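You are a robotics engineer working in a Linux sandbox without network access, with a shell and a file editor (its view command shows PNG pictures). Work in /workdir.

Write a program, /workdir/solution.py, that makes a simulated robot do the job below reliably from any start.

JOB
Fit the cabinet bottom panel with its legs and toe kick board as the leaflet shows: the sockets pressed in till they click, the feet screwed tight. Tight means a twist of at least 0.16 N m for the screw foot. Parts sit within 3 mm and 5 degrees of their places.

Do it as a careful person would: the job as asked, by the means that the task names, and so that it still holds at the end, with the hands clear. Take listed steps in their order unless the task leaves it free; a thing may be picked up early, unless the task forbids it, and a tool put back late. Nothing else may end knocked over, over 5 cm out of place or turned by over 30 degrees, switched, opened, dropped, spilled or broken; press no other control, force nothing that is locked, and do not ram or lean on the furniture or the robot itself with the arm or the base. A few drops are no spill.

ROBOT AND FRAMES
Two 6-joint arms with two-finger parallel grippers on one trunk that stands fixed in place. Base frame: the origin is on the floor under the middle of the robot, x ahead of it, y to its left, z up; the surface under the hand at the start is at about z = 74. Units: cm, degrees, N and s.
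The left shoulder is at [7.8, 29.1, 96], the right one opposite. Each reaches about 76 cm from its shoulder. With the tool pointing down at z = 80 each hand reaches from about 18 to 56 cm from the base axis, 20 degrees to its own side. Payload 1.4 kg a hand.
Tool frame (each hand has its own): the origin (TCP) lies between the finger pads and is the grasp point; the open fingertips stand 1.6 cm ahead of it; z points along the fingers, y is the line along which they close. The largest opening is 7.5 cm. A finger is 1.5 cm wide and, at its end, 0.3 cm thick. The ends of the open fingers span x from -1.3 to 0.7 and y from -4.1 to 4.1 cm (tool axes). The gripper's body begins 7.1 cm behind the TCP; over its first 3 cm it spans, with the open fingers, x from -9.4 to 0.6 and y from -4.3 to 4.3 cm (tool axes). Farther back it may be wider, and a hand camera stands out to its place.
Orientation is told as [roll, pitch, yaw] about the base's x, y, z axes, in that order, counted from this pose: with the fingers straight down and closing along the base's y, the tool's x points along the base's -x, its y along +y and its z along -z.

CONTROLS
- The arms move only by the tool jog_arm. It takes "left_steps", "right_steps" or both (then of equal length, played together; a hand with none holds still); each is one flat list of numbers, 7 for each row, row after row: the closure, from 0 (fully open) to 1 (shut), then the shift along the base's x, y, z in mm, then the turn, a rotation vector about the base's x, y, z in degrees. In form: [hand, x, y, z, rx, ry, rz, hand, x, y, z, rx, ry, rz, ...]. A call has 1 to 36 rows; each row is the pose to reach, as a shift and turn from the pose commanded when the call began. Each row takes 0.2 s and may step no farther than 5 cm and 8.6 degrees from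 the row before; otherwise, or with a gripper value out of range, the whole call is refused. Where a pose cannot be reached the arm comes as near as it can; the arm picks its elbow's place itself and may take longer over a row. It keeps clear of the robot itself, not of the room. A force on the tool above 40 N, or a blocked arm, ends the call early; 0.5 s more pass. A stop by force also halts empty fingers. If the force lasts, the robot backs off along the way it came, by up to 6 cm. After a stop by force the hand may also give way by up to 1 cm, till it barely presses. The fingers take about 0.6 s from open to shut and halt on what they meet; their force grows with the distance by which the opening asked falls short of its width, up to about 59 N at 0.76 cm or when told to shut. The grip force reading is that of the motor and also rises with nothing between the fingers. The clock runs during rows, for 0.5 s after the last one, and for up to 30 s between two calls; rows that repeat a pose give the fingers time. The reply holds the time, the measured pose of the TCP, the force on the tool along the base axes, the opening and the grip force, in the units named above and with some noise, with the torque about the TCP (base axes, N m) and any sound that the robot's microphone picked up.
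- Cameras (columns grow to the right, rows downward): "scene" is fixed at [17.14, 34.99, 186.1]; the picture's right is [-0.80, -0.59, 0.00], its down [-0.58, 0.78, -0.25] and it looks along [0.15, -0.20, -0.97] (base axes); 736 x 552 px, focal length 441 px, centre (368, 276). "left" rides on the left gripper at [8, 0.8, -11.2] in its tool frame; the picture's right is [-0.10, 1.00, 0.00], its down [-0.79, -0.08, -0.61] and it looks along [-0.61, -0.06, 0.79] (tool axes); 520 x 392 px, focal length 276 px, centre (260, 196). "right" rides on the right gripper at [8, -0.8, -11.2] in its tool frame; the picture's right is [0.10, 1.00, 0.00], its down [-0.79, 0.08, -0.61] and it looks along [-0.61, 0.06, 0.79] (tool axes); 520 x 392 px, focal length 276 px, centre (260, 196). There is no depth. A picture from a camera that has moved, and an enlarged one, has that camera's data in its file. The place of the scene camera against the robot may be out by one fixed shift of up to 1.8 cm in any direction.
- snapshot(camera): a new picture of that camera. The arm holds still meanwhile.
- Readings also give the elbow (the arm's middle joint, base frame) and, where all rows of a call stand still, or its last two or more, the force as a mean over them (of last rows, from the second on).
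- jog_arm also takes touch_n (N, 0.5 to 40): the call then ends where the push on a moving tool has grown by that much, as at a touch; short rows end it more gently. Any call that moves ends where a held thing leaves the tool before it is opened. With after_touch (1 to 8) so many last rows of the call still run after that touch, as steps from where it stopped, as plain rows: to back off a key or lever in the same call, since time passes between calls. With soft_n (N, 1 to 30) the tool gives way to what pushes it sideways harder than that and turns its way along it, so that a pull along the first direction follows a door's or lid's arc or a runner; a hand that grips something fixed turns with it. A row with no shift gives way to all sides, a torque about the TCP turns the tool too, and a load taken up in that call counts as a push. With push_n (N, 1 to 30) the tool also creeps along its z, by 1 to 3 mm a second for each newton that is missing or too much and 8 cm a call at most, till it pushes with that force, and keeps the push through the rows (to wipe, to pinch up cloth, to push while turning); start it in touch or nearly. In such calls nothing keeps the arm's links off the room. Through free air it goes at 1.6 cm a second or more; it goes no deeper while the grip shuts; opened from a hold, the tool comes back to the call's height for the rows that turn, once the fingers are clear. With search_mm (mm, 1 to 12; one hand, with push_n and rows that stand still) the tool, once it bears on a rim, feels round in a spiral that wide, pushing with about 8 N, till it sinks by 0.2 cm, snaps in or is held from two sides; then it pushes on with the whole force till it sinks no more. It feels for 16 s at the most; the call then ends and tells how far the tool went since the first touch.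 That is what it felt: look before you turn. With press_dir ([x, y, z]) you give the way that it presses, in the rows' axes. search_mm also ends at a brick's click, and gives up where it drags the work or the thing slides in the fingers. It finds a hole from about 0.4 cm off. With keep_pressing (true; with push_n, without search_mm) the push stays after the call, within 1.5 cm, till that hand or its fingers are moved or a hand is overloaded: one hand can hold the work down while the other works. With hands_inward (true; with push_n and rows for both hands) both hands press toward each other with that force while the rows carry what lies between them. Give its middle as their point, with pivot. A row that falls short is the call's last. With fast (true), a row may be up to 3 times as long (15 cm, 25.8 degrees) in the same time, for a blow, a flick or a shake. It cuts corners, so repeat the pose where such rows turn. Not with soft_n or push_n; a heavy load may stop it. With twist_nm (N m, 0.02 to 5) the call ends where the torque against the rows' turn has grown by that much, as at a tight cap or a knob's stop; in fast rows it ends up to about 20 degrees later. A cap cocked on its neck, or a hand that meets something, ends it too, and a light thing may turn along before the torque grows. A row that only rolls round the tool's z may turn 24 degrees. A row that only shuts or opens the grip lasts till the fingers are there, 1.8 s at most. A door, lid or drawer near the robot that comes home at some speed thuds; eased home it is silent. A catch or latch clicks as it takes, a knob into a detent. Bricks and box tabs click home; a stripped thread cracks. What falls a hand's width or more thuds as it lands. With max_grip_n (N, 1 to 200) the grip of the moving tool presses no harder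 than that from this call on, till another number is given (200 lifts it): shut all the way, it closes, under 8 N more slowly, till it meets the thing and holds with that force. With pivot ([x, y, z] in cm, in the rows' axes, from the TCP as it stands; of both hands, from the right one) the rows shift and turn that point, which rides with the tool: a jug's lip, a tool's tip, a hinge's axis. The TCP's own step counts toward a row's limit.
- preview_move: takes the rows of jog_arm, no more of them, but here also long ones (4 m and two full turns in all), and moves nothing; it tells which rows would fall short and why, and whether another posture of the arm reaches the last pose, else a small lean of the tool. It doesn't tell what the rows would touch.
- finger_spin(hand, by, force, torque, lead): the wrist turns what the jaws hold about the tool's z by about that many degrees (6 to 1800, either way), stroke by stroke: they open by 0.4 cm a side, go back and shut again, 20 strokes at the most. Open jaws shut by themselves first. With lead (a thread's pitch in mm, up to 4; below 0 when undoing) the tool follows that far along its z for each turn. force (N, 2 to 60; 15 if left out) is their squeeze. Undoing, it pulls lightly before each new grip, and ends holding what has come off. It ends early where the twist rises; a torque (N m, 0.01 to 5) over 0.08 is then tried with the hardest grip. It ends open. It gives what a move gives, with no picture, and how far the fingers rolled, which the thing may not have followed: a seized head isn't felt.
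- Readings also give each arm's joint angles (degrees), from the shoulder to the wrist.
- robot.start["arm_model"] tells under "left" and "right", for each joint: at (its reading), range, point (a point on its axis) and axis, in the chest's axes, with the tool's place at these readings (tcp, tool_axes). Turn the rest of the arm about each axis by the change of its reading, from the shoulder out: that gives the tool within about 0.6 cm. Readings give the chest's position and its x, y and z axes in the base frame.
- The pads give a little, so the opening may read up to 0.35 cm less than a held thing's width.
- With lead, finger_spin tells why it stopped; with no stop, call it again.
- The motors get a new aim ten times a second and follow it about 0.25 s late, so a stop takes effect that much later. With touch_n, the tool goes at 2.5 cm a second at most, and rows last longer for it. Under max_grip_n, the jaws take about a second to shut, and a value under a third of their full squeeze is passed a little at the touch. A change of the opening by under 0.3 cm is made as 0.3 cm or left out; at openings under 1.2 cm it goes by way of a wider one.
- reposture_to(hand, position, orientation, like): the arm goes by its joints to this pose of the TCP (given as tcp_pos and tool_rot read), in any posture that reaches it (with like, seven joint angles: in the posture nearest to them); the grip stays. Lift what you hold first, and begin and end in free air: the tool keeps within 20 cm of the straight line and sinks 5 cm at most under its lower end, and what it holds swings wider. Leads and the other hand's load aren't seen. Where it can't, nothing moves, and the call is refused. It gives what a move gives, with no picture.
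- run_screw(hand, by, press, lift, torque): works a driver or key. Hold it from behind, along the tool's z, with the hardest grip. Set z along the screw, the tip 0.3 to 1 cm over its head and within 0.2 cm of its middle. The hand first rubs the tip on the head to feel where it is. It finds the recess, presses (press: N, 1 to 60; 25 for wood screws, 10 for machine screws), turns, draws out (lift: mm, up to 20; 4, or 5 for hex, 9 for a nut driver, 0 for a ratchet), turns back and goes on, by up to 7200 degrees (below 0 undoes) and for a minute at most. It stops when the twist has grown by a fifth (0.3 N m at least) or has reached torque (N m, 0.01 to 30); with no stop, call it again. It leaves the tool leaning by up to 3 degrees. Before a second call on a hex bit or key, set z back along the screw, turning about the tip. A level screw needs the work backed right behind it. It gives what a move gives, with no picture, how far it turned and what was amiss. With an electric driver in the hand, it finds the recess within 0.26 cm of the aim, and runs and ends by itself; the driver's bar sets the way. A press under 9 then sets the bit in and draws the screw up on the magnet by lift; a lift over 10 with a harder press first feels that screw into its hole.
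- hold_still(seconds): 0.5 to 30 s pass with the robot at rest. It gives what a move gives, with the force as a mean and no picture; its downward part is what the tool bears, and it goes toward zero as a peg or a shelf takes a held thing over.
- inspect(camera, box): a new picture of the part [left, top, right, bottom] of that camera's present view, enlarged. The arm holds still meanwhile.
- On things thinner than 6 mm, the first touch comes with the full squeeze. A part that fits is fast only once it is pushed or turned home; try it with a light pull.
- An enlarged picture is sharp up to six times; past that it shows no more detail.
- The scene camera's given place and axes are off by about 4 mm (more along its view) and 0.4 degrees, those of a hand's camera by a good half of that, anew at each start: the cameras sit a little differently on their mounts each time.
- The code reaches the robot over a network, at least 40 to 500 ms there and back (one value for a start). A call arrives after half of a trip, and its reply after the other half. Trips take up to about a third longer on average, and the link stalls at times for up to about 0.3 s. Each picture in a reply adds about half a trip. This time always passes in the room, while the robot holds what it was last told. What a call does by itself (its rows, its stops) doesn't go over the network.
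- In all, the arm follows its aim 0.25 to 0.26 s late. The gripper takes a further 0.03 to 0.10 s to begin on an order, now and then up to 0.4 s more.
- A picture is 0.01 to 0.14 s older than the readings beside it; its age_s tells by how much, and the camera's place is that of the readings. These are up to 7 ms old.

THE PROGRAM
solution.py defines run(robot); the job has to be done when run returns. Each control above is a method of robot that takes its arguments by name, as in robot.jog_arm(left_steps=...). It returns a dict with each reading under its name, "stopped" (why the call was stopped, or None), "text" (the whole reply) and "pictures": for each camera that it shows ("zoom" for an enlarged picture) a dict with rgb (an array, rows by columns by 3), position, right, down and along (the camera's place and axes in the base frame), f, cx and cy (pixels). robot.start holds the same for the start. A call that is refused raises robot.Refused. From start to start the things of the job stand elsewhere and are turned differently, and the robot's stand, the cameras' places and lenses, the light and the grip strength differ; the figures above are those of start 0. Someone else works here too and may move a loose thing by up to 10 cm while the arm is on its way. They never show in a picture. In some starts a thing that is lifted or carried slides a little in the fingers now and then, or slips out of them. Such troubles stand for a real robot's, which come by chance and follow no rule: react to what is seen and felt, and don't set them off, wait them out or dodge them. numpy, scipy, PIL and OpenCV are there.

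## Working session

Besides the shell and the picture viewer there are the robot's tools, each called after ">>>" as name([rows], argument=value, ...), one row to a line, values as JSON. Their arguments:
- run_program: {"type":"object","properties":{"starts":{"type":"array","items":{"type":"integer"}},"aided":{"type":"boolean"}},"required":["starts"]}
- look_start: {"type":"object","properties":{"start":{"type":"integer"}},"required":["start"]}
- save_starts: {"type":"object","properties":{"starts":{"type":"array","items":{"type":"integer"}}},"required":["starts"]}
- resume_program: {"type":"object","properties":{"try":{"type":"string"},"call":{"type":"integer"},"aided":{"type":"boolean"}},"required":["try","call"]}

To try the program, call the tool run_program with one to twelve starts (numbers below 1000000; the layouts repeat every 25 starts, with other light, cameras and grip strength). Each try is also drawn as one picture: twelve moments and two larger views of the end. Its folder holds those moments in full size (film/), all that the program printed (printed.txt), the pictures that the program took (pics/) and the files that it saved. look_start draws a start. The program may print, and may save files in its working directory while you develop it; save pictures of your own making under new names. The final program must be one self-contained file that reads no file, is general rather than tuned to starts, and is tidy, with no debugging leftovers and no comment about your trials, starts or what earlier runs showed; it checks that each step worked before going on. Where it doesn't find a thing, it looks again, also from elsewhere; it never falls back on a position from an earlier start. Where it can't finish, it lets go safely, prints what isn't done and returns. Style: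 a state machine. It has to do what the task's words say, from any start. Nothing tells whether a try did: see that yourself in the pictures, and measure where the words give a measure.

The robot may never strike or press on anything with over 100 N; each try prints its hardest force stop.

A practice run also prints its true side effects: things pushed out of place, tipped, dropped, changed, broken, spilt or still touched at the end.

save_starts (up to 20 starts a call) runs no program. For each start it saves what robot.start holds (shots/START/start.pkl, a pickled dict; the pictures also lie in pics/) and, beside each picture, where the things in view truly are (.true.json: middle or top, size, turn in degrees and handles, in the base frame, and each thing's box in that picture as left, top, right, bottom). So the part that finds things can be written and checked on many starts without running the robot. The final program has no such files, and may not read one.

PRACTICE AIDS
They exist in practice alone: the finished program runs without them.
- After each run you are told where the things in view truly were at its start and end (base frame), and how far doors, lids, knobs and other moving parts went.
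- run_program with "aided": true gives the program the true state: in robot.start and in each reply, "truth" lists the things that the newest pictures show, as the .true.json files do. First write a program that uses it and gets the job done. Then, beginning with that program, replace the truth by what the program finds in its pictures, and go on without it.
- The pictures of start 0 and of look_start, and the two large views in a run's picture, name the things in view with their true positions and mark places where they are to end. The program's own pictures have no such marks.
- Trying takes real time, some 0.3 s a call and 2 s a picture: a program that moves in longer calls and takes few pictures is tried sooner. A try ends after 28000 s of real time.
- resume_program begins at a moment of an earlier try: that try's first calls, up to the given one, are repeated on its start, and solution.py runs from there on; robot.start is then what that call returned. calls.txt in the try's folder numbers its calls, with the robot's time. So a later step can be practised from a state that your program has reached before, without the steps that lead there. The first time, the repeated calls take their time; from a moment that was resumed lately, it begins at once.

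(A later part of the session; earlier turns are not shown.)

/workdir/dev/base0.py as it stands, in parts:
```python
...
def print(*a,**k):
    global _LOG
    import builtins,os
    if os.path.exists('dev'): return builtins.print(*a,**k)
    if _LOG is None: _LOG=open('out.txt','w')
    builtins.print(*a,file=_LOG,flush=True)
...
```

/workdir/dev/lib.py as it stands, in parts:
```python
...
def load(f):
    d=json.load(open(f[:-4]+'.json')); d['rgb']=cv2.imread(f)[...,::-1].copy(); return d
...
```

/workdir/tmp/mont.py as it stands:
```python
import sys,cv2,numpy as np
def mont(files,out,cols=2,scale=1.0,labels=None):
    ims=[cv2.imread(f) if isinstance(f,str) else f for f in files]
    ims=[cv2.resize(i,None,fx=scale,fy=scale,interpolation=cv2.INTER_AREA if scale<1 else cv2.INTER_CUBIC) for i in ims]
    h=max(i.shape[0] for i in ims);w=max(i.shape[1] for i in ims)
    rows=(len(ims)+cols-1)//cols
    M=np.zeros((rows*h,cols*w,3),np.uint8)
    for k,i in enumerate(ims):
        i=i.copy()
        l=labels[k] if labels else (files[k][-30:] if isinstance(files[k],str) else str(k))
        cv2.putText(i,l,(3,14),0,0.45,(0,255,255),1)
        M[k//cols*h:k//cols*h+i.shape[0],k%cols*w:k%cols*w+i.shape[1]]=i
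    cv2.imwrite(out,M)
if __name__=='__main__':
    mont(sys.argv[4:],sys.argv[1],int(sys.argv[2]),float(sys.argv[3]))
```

>>> run_program(starts=[5,4])

```text
start 5: the program ran to its end; ended at 179 s after 118 calls; force stops 0; side effects: none; picture: runs/013_start5/film.png
truly, at the start (base frame, cm): plinth leg middle [52.8, -46.0, 77.8], turned 118.0 degrees; plinth leg middle [66.1, -24.5, 77.8], turned 84.0 degrees; plinth leg middle [34.5, -23.5, 77.8], turned -106.0 degrees; plinth leg middle [69.1, -6.7, 77.8], turned 157.0 degrees; kick clip middle [67.7, 19.6, 74.8], turned 139.0 degrees; kick clip middle [34.9, 12.7, 74.8], turned -23.0 degrees; toe kick board middle [58.0, -53.5, 79.4], turned 8.0 degrees; leg socket middle [50.6, 21.2, 76.6], turned -92.0 degrees; screw foot middle [32.5, -29.4, 75.6], turned -4.0 degrees; leg socket middle [50.2, 12.6, 76.6], turned -92.0 degrees; screw foot middle [38.3, -40.2, 75.8], turned -90.0 degrees; leg socket middle [38.9, 24.3, 75.8], turned 95.0 degrees; screw foot middle [34.1, -16.9, 75.6], turned -83.0 degrees; leg socket middle [68.2, 0.4, 75.8], turned 1.0 degrees; screw foot middle [71.2, -38.0, 75.6], turned 87.0 degrees; leg holder middle [50.0, -36.2, 74.9], turned -90.0 degrees
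truly, at the end (base frame, cm): plinth leg middle [52.8, -46.0, 77.8], turned 118.0 degrees; plinth leg middle [66.1, -24.5, 77.8], turned 84.0 degrees; plinth leg middle [34.5, -23.5, 77.8], turned -106.0 degrees; plinth leg middle [69.1, -6.7, 77.8], turned 157.0 degrees; kick clip middle [67.7, 19.6, 74.8], turned 139.0 degrees; kick clip middle [34.9, 12.7, 74.8], turned -23.0 degrees; toe kick board middle [58.0, -53.5, 79.4], turned 8.0 degrees; leg socket middle [50.6, 21.2, 76.6], turned -92.0 degrees; screw foot middle [32.5, -29.4, 75.6], turned -4.0 degrees; leg socket middle [50.2, 12.6, 76.6], turned -92.0 degrees; screw foot middle [38.3, -40.2, 75.8], turned -90.0 degrees; leg socket middle [38.9, 24.3, 75.8], turned 95.0 degrees; screw foot middle [34.1, -16.9, 75.6], turned -83.0 degrees; leg socket middle [68.2, 0.4, 75.8], turned 1.0 degrees; screw foot middle [71.2, -38.0, 75.6], turned 87.0 degrees

start 4: the program ran to its end; ended at 185 s after 118 calls; force stops 0; side effects: none; picture: runs/013_start4/film.png
truly, at the start (base frame, cm): plinth leg middle [55.9, 8.9, 77.8], turned 35.0 degrees; plinth leg middle [57.6, 15.2, 77.8], turned -169.0 degrees; plinth leg middle [56.6, 2.6, 77.8], turned -109.0 degrees; plinth leg middle [22.6, 12.5, 77.8], turned 62.0 degrees; kick clip middle [30.3, 53.0, 74.8], turned -49.0 degrees; kick clip middle [33.1, 44.1, 74.8], turned -135.0 degrees; toe kick board middle [38.7, -24.8, 79.4], turned 5.0 degrees; leg socket middle [23.8, 37.1, 75.8], turned -114.0 degrees; screw foot middle [29.9, -4.9, 75.8], turned -89.0 degrees; leg socket middle [58.8, 63.1, 75.8], turned -79.0 degrees; screw foot middle [23.1, -10.6, 75.6], turned 96.0 degrees; leg socket middle [36.6, 65.5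, 75.8], turned -95.0 degrees; screw foot middle [58.3, -11.6, 75.6], turned -7.0 degrees; leg socket middle [56.8, 28.7, 75.8], turned -75.0 degrees; screw foot middle [37.9, -12.7, 75.8], turned -89.0 degrees; cabinet bottom panel middle [39.9, 20.0, 74.9], turned -90.0 degrees
truly, at the end (base frame, cm): plinth leg middle [55.9, 8.9, 77.8], turned 35.0 degrees; plinth leg middle [57.6, 15.2, 77.8], turned -169.0 degrees; plinth leg middle [56.6, 2.6, 77.8], turned -109.0 degrees; plinth leg middle [22.6, 12.5, 77.8], turned 62.0 degrees; kick clip middle [30.3, 53.0, 74.8], turned -49.0 degrees; kick clip middle [33.1, 44.1, 74.8], turned -135.0 degrees; toe kick board middle [38.7, -24.8, 79.4], turned 5.0 degrees; leg socket middle [23.8, 37.1, 75.8], turned -114.0 degrees; screw foot middle [29.9, -4.9, 75.8], turned -89.0 degrees; leg socket middle [58.8, 63.1, 75.8], turned -79.0 degrees; screw foot middle [23.1, -10.6, 75.6], turned 96.0 degrees; leg socket middle [36.6, 65.5, 75.8], turned -95.0 degrees; screw foot middle [58.3, -11.6, 75.6], turned -7.0 degrees; leg socket middle [56.8, 28.7, 75.8], turned -75.0 degrees; screw foot middle [37.9, -12.7, 75.8], turned -89.0 degrees
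```

```bash
cd /workdir; cat runs/013_*/out.txt; python - <<'EOF'
exec(open('dev/lib.py').read())
D=pickle.load(open(glob.glob('runs/013_start5/s*D.pkl')[0],'rb'))
prev=None
for d in D[:62]:
    if prev is not None and d[0]==prev[0]: print(d[1].ljust(6),'daim',d[2][-1]-prev[2][-1],'dq',d[3]-prev[3],'lag',d[2][-1]-d[3])
    else: print(d[6])
    prev=d
EOF
```

```text
[59 88] [[-0.0995, -0.786, -0.6101, 7.9949], [0.995, -0.0782, -0.0614, 0.7864], [0.0006, -0.6132, 0.7899, -11.1753], [0.0, 0.0, 0.0, 1.0]]
[117 178] [[0.0975, -0.7863, -0.6101, 7.882], [0.9952, 0.0783, 0.0581, -0.7845], [0.0021, -0.6129, 0.7902, -11.2434], [0.0, 0.0, 0.0, 1.0]]
[118 184] real 216.03599643707275
[59 86] [[-0.0973, -0.7877, -0.6083, 7.9491], [0.9953, -0.0769, -0.0597, 0.8415], [0.0002, -0.6112, 0.7915, -11.1773], [0.0, 0.0, 0.0, 1.0]]
[117 173] [[0.0952, -0.787, -0.6096, 7.8877], [0.9955, 0.0751, 0.0585, -0.8023], [-0.0003, -0.6124, 0.7905, -11.2809], [0.0, 0.0, 0.0, 1.0]]
[118 179] real 215.83372235298157
[ 0.    6.66  3.94  0.2  -0.   -0.  ]
ramp1  daim [-0.26  0.53 -0.36  1.09 -0.62 -0.42] dq [-0.13  0.52 -0.09  0.56 -0.17 -0.02] lag [ 0.06  0.44 -0.44  0.39 -0.11 -0.21]
ramp1  daim [ 0.57 -0.97  0.73 -1.66  0.8   0.21] dq [ 0.45 -0.16  0.18 -1.08  0.56 -0.06] lag [ 0.17 -0.37  0.11 -0.18  0.12  0.06]
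hold   daim [0. 0. 0. 0. 0. 0.] dq [ 0.12 -0.02 -0.07  0.09  0.    0.02] lag [ 0.06 -0.36  0.18 -0.27  0.12  0.04]
ramp1  daim [-0.9   0.68 -0.44  0.77 -1.12 -0.24] dq [-0.53  0.02  0.04 -0.01 -0.81 -0.03] lag [-0.31  0.3  -0.3   0.51 -0.19 -0.17]
ramp1  daim [-0.23 -0.95  0.8  -0.31  0.63  1.04] dq [-0.44 -0.37  0.46  0.22  0.23  0.85] lag [-0.09 -0.28  0.05 -0.02  0.22  0.02]
hold   daim [0. 0. 0. 0. 0. 0.] dq [ 0.01 -0.01  0.04 -0.03 -0.02 -0.09] lag [-0.1  -0.26  0.    0.01  0.23  0.11]
ramp1  daim [ 1.36  0.83 -0.38 -0.01 -0.58 -0.02] dq [ 1.1   0.09 -0.05 -0.06 -0.28  0.1 ] lag [ 0.16  0.48 -0.33  0.06 -0.07 -0.01]
ramp1  daim [-0.8  -1.1   0.15  0.9   0.81 -0.09] dq [-0.45 -0.28 -0.06  0.99  0.53 -0.14] lag [-0.19 -0.33 -0.11 -0.03  0.22  0.03]
hold   daim [0. 0. 0. 0. 0. 0.] dq [ 0.01  0.02  0.02 -0.04  0.    0.01] lag [-0.21 -0.35 -0.13  0.01  0.21  0.02]
ramp1  daim [-0.86  0.74 -0.3  -1.29  0.05 -0.12] dq [-1.03  0.3  -0.51 -0.88  0.19  0.05] lag [-0.03  0.09  0.08 -0.39  0.07 -0.15]
ramp1  daim [ 1.   -0.48  0.68  0.8  -0.23 -0.18] dq [ 0.59 -0.12  0.83  0.47 -0.24 -0.29] lag [ 0.37 -0.27 -0.07 -0.06  0.08 -0.04]
hold   daim [0. 0. 0. 0. 0. 0.] dq [ 0.07 -0.08  0.09 -0.11  0.   -0.03] lag [ 0.3  -0.19 -0.16  0.05  0.07 -0.01]
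ramp1  daim [-0.8   1.01 -0.28  0.5  -0.57  0.09] dq [-0.35  0.3   0.19  0.   -0.13  0.06] lag [-0.15  0.52 -0.63  0.55 -0.37  0.03]
ramp1  daim [ 0.08 -1.33  0.31  0.13  1.23 -0.59] dq [-0.08 -0.42 -0.07  0.55  0.82 -0.47] lag [ 0.01 -0.39 -0.25  0.13  0.04 -0.09]
hold   daim [0. 0. 0. 0. 0. 0.] dq [-0.05 -0.01 -0.1   0.11 -0.01 -0.05] lag [ 0.06 -0.38 -0.15  0.02  0.05 -0.04]
ramp4  daim [ 0.15 -0.13 -0.38 -0.25 -0.07 -0.34] dq [ 0.19 -0.46 -0.24 -0.4   0.03 -0.22] lag [ 0.03 -0.05 -0.28  0.16 -0.06 -0.16]
ramp4  daim [-0.11  1.14  0.29  0.44 -1.23  0.36] dq [-0.17  0.39  0.65  0.29 -1.16  0.14] lag [ 0.09  0.7  -0.65  0.32 -0.13  0.06]
hold   daim [0. 0. 0. 0. 0. 0.] dq [-0.02 -0.08  0.11 -0.13  0.   -0.02] lag [ 0.11  0.78 -0.76  0.45 -0.14  0.08]
ramp4  daim [ 1.22 -0.39 -0.39 -1.69  0.94  0.79] dq [ 1.07  0.34 -0.43 -1.38  0.43  0.74] lag [ 0.26  0.05 -0.72  0.14  0.38  0.12]
ramp4  daim [-0.12  0.83  0.13  0.4   0.17 -1.27] dq [ 0.01  0.33 -0.   -0.01  0.19 -1.06] lag [ 0.13  0.55 -0.59  0.55  0.36 -0.09]
hold   daim [0. 0. 0. 0. 0. 0.] dq [0. 0. 0. 0. 0. 0.] lag [ 0.13  0.55 -0.59  0.55  0.36 -0.09]
ramp4  daim [ 0.01 -1.48  0.3  -0.15 -0.71  0.19] dq [ 0.03 -0.77 -0.25  0.51 -0.27  0.02] lag [ 0.1  -0.16 -0.04 -0.1  -0.08  0.08]
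ramp4  daim [-0.25  0.21 -0.77 -0.29 -0.2   0.19] dq [ 0.03 -0.06 -0.69 -0.36 -0.09  0.21] lag [-0.18  0.11 -0.11 -0.03 -0.19  0.05]
hold   daim [0. 0. 0. 0. 0. 0.] dq [-0.02  0.07 -0.06  0.09  0.11  0.08] lag [-0.16  0.04 -0.06 -0.13 -0.3  -0.03]
ramp4  daim [-1.05  0.82 -0.03  1.3   0.7   0.02] dq [-1.12  0.62  0.34  0.47  0.39 -0.11] lag [-0.09  0.24 -0.42  0.7   0.01  0.09]
ramp4  daim [ 1.37 -0.    0.77 -0.69 -0.2  -0.42] dq [ 1.25  0.09  1.   -0.5  -0.18 -0.24] lag [ 0.03  0.15 -0.65  0.51 -0.01 -0.09]
hold   daim [0. 0. 0. 0. 0. 0.] dq [-0.05  0.01 -0.03  0.03 -0.01 -0.05] lag [ 0.08  0.14 -0.62  0.48 -0.   -0.04]
ramp4  daim [ 0.23 -0.7  -1.   -0.48 -0.51  1.02] dq [ 0.17 -0.23 -1.56  0.07 -0.22  0.93] lag [ 0.15 -0.33 -0.05 -0.07 -0.3   0.05]
ramp4  daim [-0.54 -0.21  0.21  0.63  0.73 -0.55] dq [-0.28 -0.28  0.3   0.3   0.29 -0.46] lag [-0.11 -0.26 -0.13  0.25  0.15 -0.04]
hold   daim [0. 0. 0. 0. 0. 0.] dq [-0.02  0.02 -0.08  0.16  0.09 -0.02] lag [-0.09 -0.28 -0.05  0.09  0.06 -0.02]
d1     daim [-0.27  1.01  0.45  0.01 -0.35 -0.05] dq [-0.35  0.77  0.68 -0.15 -0.19 -0.03] lag [-0.01 -0.04 -0.28  0.25 -0.1  -0.04]
hold   daim [0. 0. 0. 0. 0. 0.] dq [ 0.   -0.01 -0.02  0.02  0.    0.  ] lag [-0.01 -0.04 -0.26  0.23 -0.1  -0.04]
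d1     daim [-0.48 -0.64 -0.44 -0.05 -0.14  0.21] dq [-0.74 -0.58 -0.62 -0.12 -0.23 -0.05] lag [ 0.25 -0.1  -0.09  0.3  -0.01  0.22]
d1     daim [0.86 0.57 0.51 0.45 0.28 0.34] dq [1.12 0.49 1.04 0.38 0.16 0.53] lag [-0.01 -0.01 -0.62  0.36  0.11  0.03]
d1     daim [-0.28 -0.27 -0.71 -0.27 -0.38 -0.78] dq [-0.2  -0.15 -1.72  0.36 -0.09 -0.51] lag [-0.09 -0.14  0.38 -0.27 -0.19 -0.24]
hold   daim [0. 0. 0. 0. 0. 0.] dq [ 0.03  0.02 -0.03  0.01  0.    0.03] lag [-0.11 -0.16  0.41 -0.28 -0.19 -0.27]
d1     daim [-0.18  0.28  0.22  0.28  0.31  0.02] dq [-0.42  0.38  0.74 -0.02  0.1  -0.2 ] lag [ 0.12 -0.25 -0.12  0.02  0.02 -0.05]
d1     daim [ 0.46 -0.38  0.    0.08 -0.4   0.58] dq [ 0.49 -0.31 -0.47  0.16 -0.3   0.38] lag [ 0.09 -0.32  0.35 -0.06 -0.08  0.16]
d2     daim [-0.78 -0.01 -0.06 -0.01  0.27  0.24] dq [-0.76 -0.23  0.11  0.12 -0.04  0.33] lag [ 0.08 -0.1   0.18 -0.19  0.23  0.07]
hold   daim [0. 0. 0. 0. 0. 0.] dq [-0.03  0.   -0.    0.   -0.02 -0.13] lag [ 0.11 -0.1   0.19 -0.2   0.25  0.2 ]
d2     daim [ 0.44  0.3   0.29 -0.53  0.01 -0.03] dq [ 0.55  0.35  0.5  -0.84  0.14  0.25] lag [-0.01 -0.15 -0.02  0.11  0.11 -0.08]
d2     daim [-0.42  0.29  0.24  0.05  0.25 -0.56] dq [-0.35  0.32  0.06  0.25  0.37 -0.53] lag [-0.08 -0.18  0.16 -0.09 -0.01 -0.11]
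d2     daim [ 0.18 -0.48 -0.74  0.13  0.33 -0.1 ] dq [ 0.14 -0.44 -0.59 -0.06  0.24 -0.17] lag [-0.04 -0.22  0.01  0.11  0.08 -0.04]
hold   daim [0. 0. 0. 0. 0. 0.] dq [ 0.03 -0.    0.    0.01  0.11  0.03] lag [-0.07 -0.22  0.01  0.1  -0.03 -0.06]
d2     daim [ 0.37 -0.06  0.19  0.41 -0.95  0.02] dq [ 0.26 -0.09  0.35  0.39 -0.95 -0.03] lag [ 0.03 -0.19 -0.15  0.12 -0.03 -0.02]
d2     daim [ 0.25 -0.18  0.64 -0.3   0.79  0.33] dq [ 0.27 -0.2  -0.07  0.2   0.63  0.17] lag [ 0.01 -0.17  0.55 -0.38  0.12  0.14]
d3     daim [-0.64  0.5  -0.82 -0.16 -0.43 -0.15] dq [-0.86  0.45 -0.46 -0.41 -0.28 -0.06] lag [ 0.23 -0.12  0.19 -0.13 -0.03  0.05]
hold   daim [0. 0. 0. 0. 0. 0.] dq [ 0.06 -0.06  0.08 -0.13 -0.1  -0.04] lag [ 0.17 -0.06  0.11  0.    0.07  0.09]
d3     daim [-0.24 -0.54  0.54 -0.06  0.42  0.13] dq [-0.28 -0.25  0.28 -0.01  0.48 -0.08] lag [ 0.21 -0.35  0.36 -0.05  0.01  0.29]
d3     daim [ 0.73  0.51  0.04 -0.1  -0.01 -0.35] dq [ 1.07  0.34  0.24  0.03  0.06 -0.02] lag [-0.12 -0.18  0.16 -0.18 -0.06 -0.04]
d3     daim [-0.79  0.23 -0.06  0.49 -0.25  0.36] dq [-0.91 -0.1   0.19  0.09 -0.35  0.39] lag [ 0.    0.15 -0.09  0.22  0.03 -0.06]
hold   daim [0. 0. 0. 0. 0. 0.] dq [ 0.05 -0.03  0.    0.02 -0.11 -0.05] lag [-0.04  0.18 -0.09  0.2   0.14 -0.01]
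d3     daim [-0.04 -0.78  0.13 -0.2  -0.37  0.34] dq [-0.01 -0.49 -0.23  0.11 -0.23  0.18] lag [-0.08 -0.11  0.27 -0.11 -0.    0.15]
d3     daim [ 0.12  0.32 -0.53  0.15  0.12 -0.82] dq [ 0.11  0.05 -0.34  0.19  0.1  -0.58] lag [-0.07  0.16  0.08 -0.15  0.01 -0.09]
[ 0.    8.14  4.48  0.79  0.01 -0.  ]
ramp1  daim [-1.1  -0.87 -0.27  0.35  0.19  1.1 ] dq [-0.84 -0.31 -0.03 -0.07  0.47  1.04] lag [-0.33 -0.89  0.82 -0.3  -0.23  0.04]
ramp1  daim [ 1.63  1.12  0.86  0.55  0.88 -1.68] dq [ 1.21 -0.14  1.26  0.37  0.49 -1.4 ] lag [ 0.09  0.37  0.43 -0.11  0.16 -0.25]
hold   daim [0. 0. 0. 0. 0. 0.] dq [-0.01  0.02 -0.03  0.01 -0.   -0.  ] lag [ 0.1   0.35  0.46 -0.12  0.16 -0.24]
ramp1  daim [-1.5  -0.79 -1.04 -0.44 -1.22  0.44] dq [-1.5  -0.03 -1.02 -0.1  -1.24  0.03] lag [ 0.09 -0.4   0.44 -0.46  0.18  0.16]
ramp1  daim [ 0.31 -0.47  1.17  0.09  0.62 -0.41] dq [ 0.23 -0.34  0.98 -0.06  0.71 -0.15] lag [ 0.17 -0.53  0.63 -0.31  0.09 -0.11]
hold   daim [0. 0. 0. 0. 0. 0.] dq [ 0.04  0.12 -0.08  0.05  0.03  0.03] lag [ 0.12 -0.65  0.71 -0.36  0.06 -0.14]
```

```bash
cd /workdir; ls; ls src dev runs; wc -l src/*.py dev/*.py; cat dev/mk.sh dev/lib.py
```

```text
__pycache__
dev
pics
runs
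shots
solution.py
src
start0
tmp
dev:
base0.py
cal1.py
cal2.py
dbg.py
dims.py
dims2.py
dims3.py
e1.py
e2.py
e3.py
e4.py
e5.py
fing.py
kin0.py
lib.py
m_panel.py
mk.sh
t1.py
t_ik.py
x0.py
x1.py
x2.py

runs:
002_start1
003_start1
004_start1
005_start0
005_start1
005_start16
005_start6
006_start0
006_start1
006_start6
007_start0
008_start0
009_start1
010_start1
011_start0
012_start0
013_start4
013_start5

src:
00_head.py
10_geometry.py
20_shapes.py
25_parts.py
30_vision.py
40_arm.py
50_plan.py
60_survey.py
   17 src/00_head.py
   76 src/10_geometry.py
   94 src/20_shapes.py
   66 src/25_parts.py
  176 src/30_vision.py
  219 src/40_arm.py
  202 src/50_plan.py
  136 src/60_survey.py
  112 dev/base0.py
   60 dev/cal1.py
   31 dev/cal2.py
   39 dev/dbg.py
   42 dev/dims.py
   15 dev/dims2.py
   29 dev/dims3.py
   24 dev/e1.py
   30 dev/e2.py
   33 dev/e3.py
   18 dev/e4.py
   16 dev/e5.py
   15 dev/fing.py
   20 dev/kin0.py
   27 dev/lib.py
   26 dev/m_panel.py
    9 dev/t1.py
   10 dev/t_ik.py
   72 dev/x0.py
   13 dev/x1.py
   19 dev/x2.py
 1646 total
#!/bin/bash
cd /workdir; cat src/*.py dev/dbg.py "$@" > solution.py; python -m py_compile solution.py && echo built
import os,glob,json,pickle,sys,time
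os.chdir('/workdir'); sys.path.insert(0,'tmp')
for _f in sorted(glob.glob('src/*.py')): exec(compile(open(_f).read(),_f,'exec'))
np.set_printoptions(precision=2,suppress=True,linewidth=170)
from mont import mont
def load(f):
    d=json.load(open(f[:-4]+'.json')); d['rgb']=cv2.imread(f)[...,::-1].copy(); return d
def guess_white(rgb):
    im=rgb.reshape(-1,3).astype(float)+1; a=np.log(im[:,0]/im[:,1]);b=np.log(im[:,2]/im[:,1])
    wood=(b<-.2)&(b>-.55)&(a>.02)&(a<.25)&(im.mean(1)>55)
    return np.percentile(im[wood],60,axis=0)/(np.exp([.18,0,-.33])*.70)
def overlay(view,items,k=2,box=None,gam=.6,hidden=None):
    im=(255*(view.rgb/255)**gam).astype('uint8')[...,::-1].copy()
    if hidden is not None: im[hidden>0,0]=160
    o=np.zeros(2)
    if box is not None:
        o=np.array(box[:2],int); im=cv2.warpAffine(im,np.float32([[1,0,-o[0]],[0,1,-o[1]]]),(int(box[2]-box[0]),int(box[3]-box[1])))
    im=cv2.resize(im,None,fx=k,fy=k,interpolation=cv2.INTER_CUBIC)
    for sh,T in items:
        P,_,ol=sh.seen_from(apply(inv(T),view.eye))
        for p,s in zip((view.project(apply(T,P))-o)*k-.5,ol):
            if abs(p).max()<5000: cv2.circle(im,tuple(int(x) for x in p*8),7,(0,0,255) if s else (0,255,0),-1,cv2.LINE_AA,3)
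    return im
def crop(view,sh,T,size=380,pad=1.25,**k):
    uv=view.project(apply(T,sh.corners)); c=(uv.min(0)+uv.max(0))/2; r=int(np.ptp(uv,axis=0).max()*pad/2)+2
    c=c.astype(int); return cv2.resize(overlay(view,[(sh,T)],size/(2*r),[c[0]-r,c[1]-r,c[0]+r,c[1]+r],**k),(size,size))
exec(open('dev/dbg.py').read())
```

```bash
cd /workdir; cat src/00_head.py src/10_geometry.py src/20_shapes.py src/25_parts.py
```

```text
"""Fits the cabinet bottom panel with its sockets, legs, clips, feet and toe kick board.

Units: cm, degrees, N.  Poses are 4 x 4 matrices in the base frame.
"""
import itertools
from collections import namedtuple

import cv2
import numpy as np
from scipy.ndimage import map_coordinates
from scipy.optimize import least_squares
from scipy.spatial import ConvexHull
from scipy.spatial.transform import Rotation

TABLE_Z = 74.0
PANEL_Z = TABLE_Z + 1.8
UP = np.array([0.0, 0.0, 1.0])


# ---------------------------------------------------------------- geometry

def rot(vector):
    """Rotation matrices from rotation vectors."""
    vector = np.asarray(vector, float)
    return Rotation.from_rotvec(vector.reshape(-1, 3), degrees=True).as_matrix().reshape(vector.shape + (3,))


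def rot_about(axis, angle):
    return rot(np.asarray(angle, float)[..., None] * np.eye(3)['xyz'.index(axis)])


def rotvec(matrix):
    return Rotation.from_matrix(matrix).as_rotvec(degrees=True)


def pose(place=(0, 0, 0), axes=np.eye(3)):
    place, axes = np.asarray(place, float), np.asarray(axes, float)
    out = np.zeros(np.broadcast_shapes(place.shape[:-1], axes.shape[:-2]) + (4, 4))
    out[..., :3, :3], out[..., :3, 3], out[..., 3, 3] = axes, place, 1
    return out


def turn(axis, angle):
    return pose(axes=rot_about(axis, angle))


def inv(frame):
    return np.linalg.inv(frame)


def apply(frame, points):
    """Points of a frame (or of each of several frames) in the outer frame."""
    points = np.asarray(points, float)
    if frame.ndim == 2:
        return points @ frame[:3, :3].T + frame[:3, 3]
    return points @ frame[..., :3, :3].swapaxes(-1, -2) + frame[..., None, :3, 3]


def shifted(frame, shift):
    return pose(shift) @ frame


def nudged(frame, step):
    """A pose shifted by step[:3] and turned about its own origin by step[3:]."""
    return pose(frame[:3, 3] + step[:3], rot(step[3:]) @ frame[:3, :3])


def step_between(start, end):
    return np.r_[end[:3, 3] - start[:3, 3], rotvec(end[:3, :3] @ start[:3, :3].T)]


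def unit(vector):
    return vector / (np.linalg.norm(vector, axis=-1, keepdims=True) + 1e-12)


def norm(vector):
    return np.linalg.norm(vector, axis=-1)


def yaw_of(frame):
    return np.degrees(np.arctan2(frame[1, 0], frame[0, 0]))


def lean_of(frame):
    return np.degrees(np.arccos(np.clip(frame[2, 2], -1, 1)))


def wrapped(angle, period=360):
    return (angle + period / 2) % period - period / 2


def ramp(value, zero, one):
    return np.clip((value - zero) / (one - zero), 0, 1)


# ---------------------------------------------------------------- shapes

def circle(radius, x=0.0, y=0.0, sides=32):
    angle = (np.arange(sides) + 0.5) * 2 * np.pi / sides
    return np.c_[np.cos(angle), np.sin(angle)] * radius / np.cos(np.pi / sides) ** 0.5 + [x, y]


def rectangle(length, width, x=0.0, y=0.0, corner=0.0):
    signs = np.array([[1, 1], [-1, 1], [-1, -1], [1, -1]])
    middles = signs * [length / 2 - corner, width / 2 - corner] + [x, y]
    return np.repeat(middles, 5, 0) + circle(corner, sides=20) if corner else middles


class Solid:
    """A convex outline drawn out from z = low to high, maybe tapered or with holes."""

    def __init__(self, outline, low, high, top=None, holes=()):
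        top = outline if top is None else top
        self.low = np.c_[outline, np.full(len(outline), low)]
        self.high = np.c_[top, np.full(len(top), high)]
        self.corners = np.r_[self.low, self.high]
        self.sides = unit(np.cross(np.roll(self.low, -1, 0) - self.low, self.high - self.low))
        self.normals = np.r_[self.sides, [UP, -UP]]
        self.offsets = np.r_[(self.sides * self.low).sum(1), high, -low]
        self.holes = holes

    def edges(self):
        """Start, end and the normals of the two faces of every edge."""
        ups = np.tile(UP, (len(self.low), 1))
        yield self.low, np.roll(self.low, -1, 0), -ups, self.sides
        yield self.high, np.roll(self.high, -1, 0), ups, self.sides
        yield self.low, self.high, np.roll(self.sides, 1, 0), self.sides
        for hole in self.holes:
            ups = np.tile(UP, (len(hole.low), 1))
            for rim, face, own in ((hole.high, ups, self.high), (hole.low, -ups, self.low)):
                if abs(rim[0, 2] - own[0, 2]) < 1e-3:
                    yield rim, np.roll(rim, -1, 0), face, -hole.sides

    def span(self, eye, rays):
        """Where rays from the eye enter and leave the solid."""
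        slope = rays @ self.normals.T
        at = (self.offsets - self.normals @ eye) / np.where(abs(slope) < 1e-9, 1e-9, slope)
        return np.where(slope < 0, at, 0).max(1), np.where(slope >= 0, at, 1e6).min(1)

    def thickness(self, eye, rays, reach):
        """How much material the rays pass within their reach."""
        enter, leave = self.span(eye, rays)
        leave = np.minimum(leave, reach)
        total = np.maximum(leave - enter, 0)
        for hole in self.holes:
            start, end = hole.span(eye, rays)
            total -= np.maximum(np.minimum(end, leave) - np.maximum(start, enter), 0)
        return total


class Shape:
    """Solids of one colour, with sample points along their edges."""

    def __init__(self, colour, solids, spacing=0.25):
        self.colour, self.solids = colour, solids
        self.corners = np.concatenate([solid.corners for solid in solids])
        self.middle = (self.corners.min(0) + self.corners.max(0)) / 2
        self.size = np.ptp(self.corners, axis=0)
        start, end, first, second = map(np.concatenate, zip(*(e for solid in solids for e in solid.edges())))
        count = np.maximum(np.round(norm(end - start) / spacing), 1).astype(int)
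        edge = np.repeat(np.arange(len(count)), count)
        share = np.concatenate([(np.arange(n) + 0.5) / n for n in count])
        self.points = start[edge] + share[:, None] * (end - start)[edge]
        self.tangents = unit(end - start)[edge]
        self.first, self.second = first[edge], second[edge]
        self.creased = (self.first * self.second).sum(1) < 0.6

    def blocks(self, eye, points, reach):
        rays = unit(points - eye)
        return sum(solid.thickness(eye, rays, reach) for solid in self.solids) > 0.008

    def seen_from(self, eye):
        """Visible edge points, their outward directions, and which of them lie on the outline."""
        rays = unit(self.points - eye)
        first, second = (self.first * rays).sum(1) < 0, (self.second * rays).sum(1) < 0
        keep = np.flatnonzero((first != second) | (first & second & self.creased))
        keep = keep[~self.blocks(eye, self.points[keep], norm(self.points[keep] - eye) - 0.03)]
        points = self.points[keep]
        outward = unit(np.cross(self.tangents[keep], rays[keep]))
        outward *= np.sign((outward * (self.first + self.second)[keep]).sum(1))[:, None]
        return points, outward, ~self.blocks(eye, points + 0.1 * outward, 1e6)

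    def resting(self, axes, place):
        """The pose with these axes, its middle over place and its lowest point at place's height."""
        frame = pose(axes=axes)
        corners = apply(frame, self.corners)
        return shifted(frame, np.asarray(place) - np.r_[apply(frame, self.middle)[:2], corners[:, 2].min()])


FRONT_X, REAR_X, LEG_Y, PEG_X, EYE_X, PIN_Y = -4.8, 7.0, 10.5, 1.8, 3.5, 1.9
STATIONS = [(x, y) for x in (REAR_X, FRONT_X) for y in (LEG_Y, -LEG_Y)]

PANEL = Shape('white', [Solid(rectangle(22, 30), -0.01, 0, holes=[
    Solid(outline, -0.01, 0) for outline in [np.array([[-9.42, 0], [-6.85, -1.8], [-6.85, 1.8]])]
    + [circle(0.54, x, y + peg, 12) for x, y in STATIONS for peg in (-PEG_X, PEG_X)]])], 0.6)
SOCKET = Shape('black', [Solid(rectangle(5.6, 4.4, corner=0.8), 1.0, 1.8),
                         Solid(circle(1.95), 1.8, 3.6, holes=[Solid(rectangle(1.9, 1.9), 1.9, 3.6)])]
               + [Solid(circle(0.5, x, sides=16), 0.1, 1.0) for x in (-PEG_X, PEG_X)])
LEG = Shape('black', [Solid(rectangle(1.8, 1.8), 0, 1.6),
                      Solid(circle(1.5), 1.6, 7.6, holes=[Solid(circle(0.92, sides=24), 5.0, 7.6)])])
CLIP = Shape('orange', [Solid(circle(2.0), 0, 1.6, holes=[Solid(circle(1.55), 0, 1.6)]),
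                        Solid(circle(0.9, EYE_X, sides=24), 0, 1.6, holes=[Solid(circle(0.45, EYE_X, sides=16), 0, 1.6)]),
                        Solid(rectangle(0.8, 0.8, 2.3), 0, 1.6)])
FOOT = Shape('grey', [Solid(circle(0.87, sides=16), 0, 1.85), Solid(circle(2.35), 1.85, 3.17),
                      Solid(circle(2.35), 3.17, 3.3, circle(2.2))])
BOARD = Shape('brown', [Solid(rectangle(30, 1.2), 0, 9.6)], 0.6)


def fingertips(width):
    """The ends of both fingers in the tool frame."""
    return Shape('black', [Solid(rectangle(3.7, 0.95, -1.25, side * (width / 2 + 0.475)), -2.0, 1.5,
                                 rectangle(1.1, 0.3, 0.05, side * (width / 2 + 0.15))) for side in (1, -1)])


def gripper_body(width):
    """The roots of the fingers and the rails in the tool frame."""
    roots = [Solid(rectangle(10, 2.5, -4.4, side * (width / 2 + 1.25)), -5.1, -2.0,
                   rectangle(3.8, 1.0, -1.3, side * (width / 2 + 0.5))) for side in (1, -1)]
    return Shape('black', roots + [Solid(rectangle(10, width + 5, -4.4), -6.8, -5.1),
                                   Solid(rectangle(10, 8.8, -4.4), -11, -6.3)], 5)


SOCKET_HOLDER = Shape('pink', [Solid(rectangle(15, 16.5), 0, 1.8, holes=[
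    Solid(circle(0.55, x, y + peg, 12), 0.8, 1.8) for x in (-4, 4) for y in (-4.25, 4.25) for peg in (-PEG_X, PEG_X)])], 0.6)
LEG_HOLDER = Shape('pink', [Solid(rectangle(29, 15), 0, 1.8, holes=[
    Solid(outline, 0.2, 1.8) for y in (-4, 4) for outline in (
        circle(0.95, -11.7, y, 16), circle(0.95, -3.9, y, 16), rectangle(1.9, 1.9, 3.6, y), rectangle(1.9, 1.9, 10.6, y))])], 0.6)
BOARD_HOLDER = Shape('wood', [Solid(rectangle(14, 6), 0, 0.6)] + [
    Solid(rectangle(2.3, 2.3, x, y), 0.6, 2.4) for x in (-5.85, 5.85) for y in (-1.85, 1.85)], 0.6)
BRACKETS = Shape('black', [Solid(rectangle(1.5, 2.1, x, 1.65), 4.3, 5.4) for x in (-LEG_Y, LEG_Y)])
PINS = Shape('white', [Solid(circle(0.4, x, PIN_Y, 12), 2.8, 4.3) for x in (-LEG_Y, LEG_Y)])
SLAB = Shape('white', [Solid(rectangle(22.2, 30, -0.1), -1.8, 0)], 5)
LEAFLET = Shape('white', [Solid(rectangle(0.3, 42), 0, 29.7)], 1)
STAND = Shape('black', [Solid(rectangle(24.4, 86, 4), 80, 89.5), Solid(circle(4, -2, sides=8), 89.5, 190)]
              + [Solid(circle(5.5, 6, y, 8), 89.5, 100) for y in (-30, 30)], 20)

# A way to hold a part: the width between the pads, the headings that fit (None: any), where along its x,
# the point of the pads that lies on its axis, how high that is at the least, how low the fingertips may reach.
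Hold = namedtuple('Hold', 'width headings along pad height floor cost')
# A kind of part: how many, how far over its seat it is lined up, the leans at which it can rest, its holds.
Kind = namedtuple('Kind', 'name shape count rise leans holds')
TIP_PAD, MID_PAD = (-0.15, 0.9), (-0.5, 0.1)
SOCKETS = Kind('socket', SOCKET, 4, 1.8, [('x', 0), ('x', 30), ('x', 98), ('y', 115), ('x', 180)], [
    Hold(3.9, None, 0, TIP_PAD, 2.6, 2.0, 0), Hold(4.4, (0, 180), 0, TIP_PAD, 1.4, -9, 1.5)])
LEGS = Kind('leg', LEG, 4, 2.6, [('x', 0), ('x', 90), ('x', 180)], [
    Hold(3.0, None, 0, MID_PAD, 4.4, 0, 0), Hold(3.0, None, 0, MID_PAD, 6.0, 0, 0.4),
    Hold(3.0, None, 0, TIP_PAD, 4.2, 0, 0.6), Hold(3.0, None, 0, TIP_PAD, 6.2, 0, 0.9)])
CLIPS = Kind('clip', CLIP, 2, 7.0, [('x', 0), ('x', 90)], [Hold(4.0, None, 0, TIP_PAD, 0.8, 0.2, 0)])
FEET = Kind('foot', FOOT, 4, 2.8, [('x', 0), ('x', 52), ('x', 90), ('x', 180)], [
    Hold(4.7, None, 0, MID_PAD, 2.55, -9, 0), Hold(4.7, None, 0, TIP_PAD, 2.55, 1.8, 0.2)])
BOARDS = Kind('board', BOARD, 1, 4.0, [('x', 0)], [
    Hold(1.2, (0, 180), along, (-1.0, -1.0), 8.4, 0, abs(along) / 2) for along in (0, -2.5, 2.5)])
KINDS = [SOCKETS, LEGS, CLIPS, FEET, BOARDS]
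```

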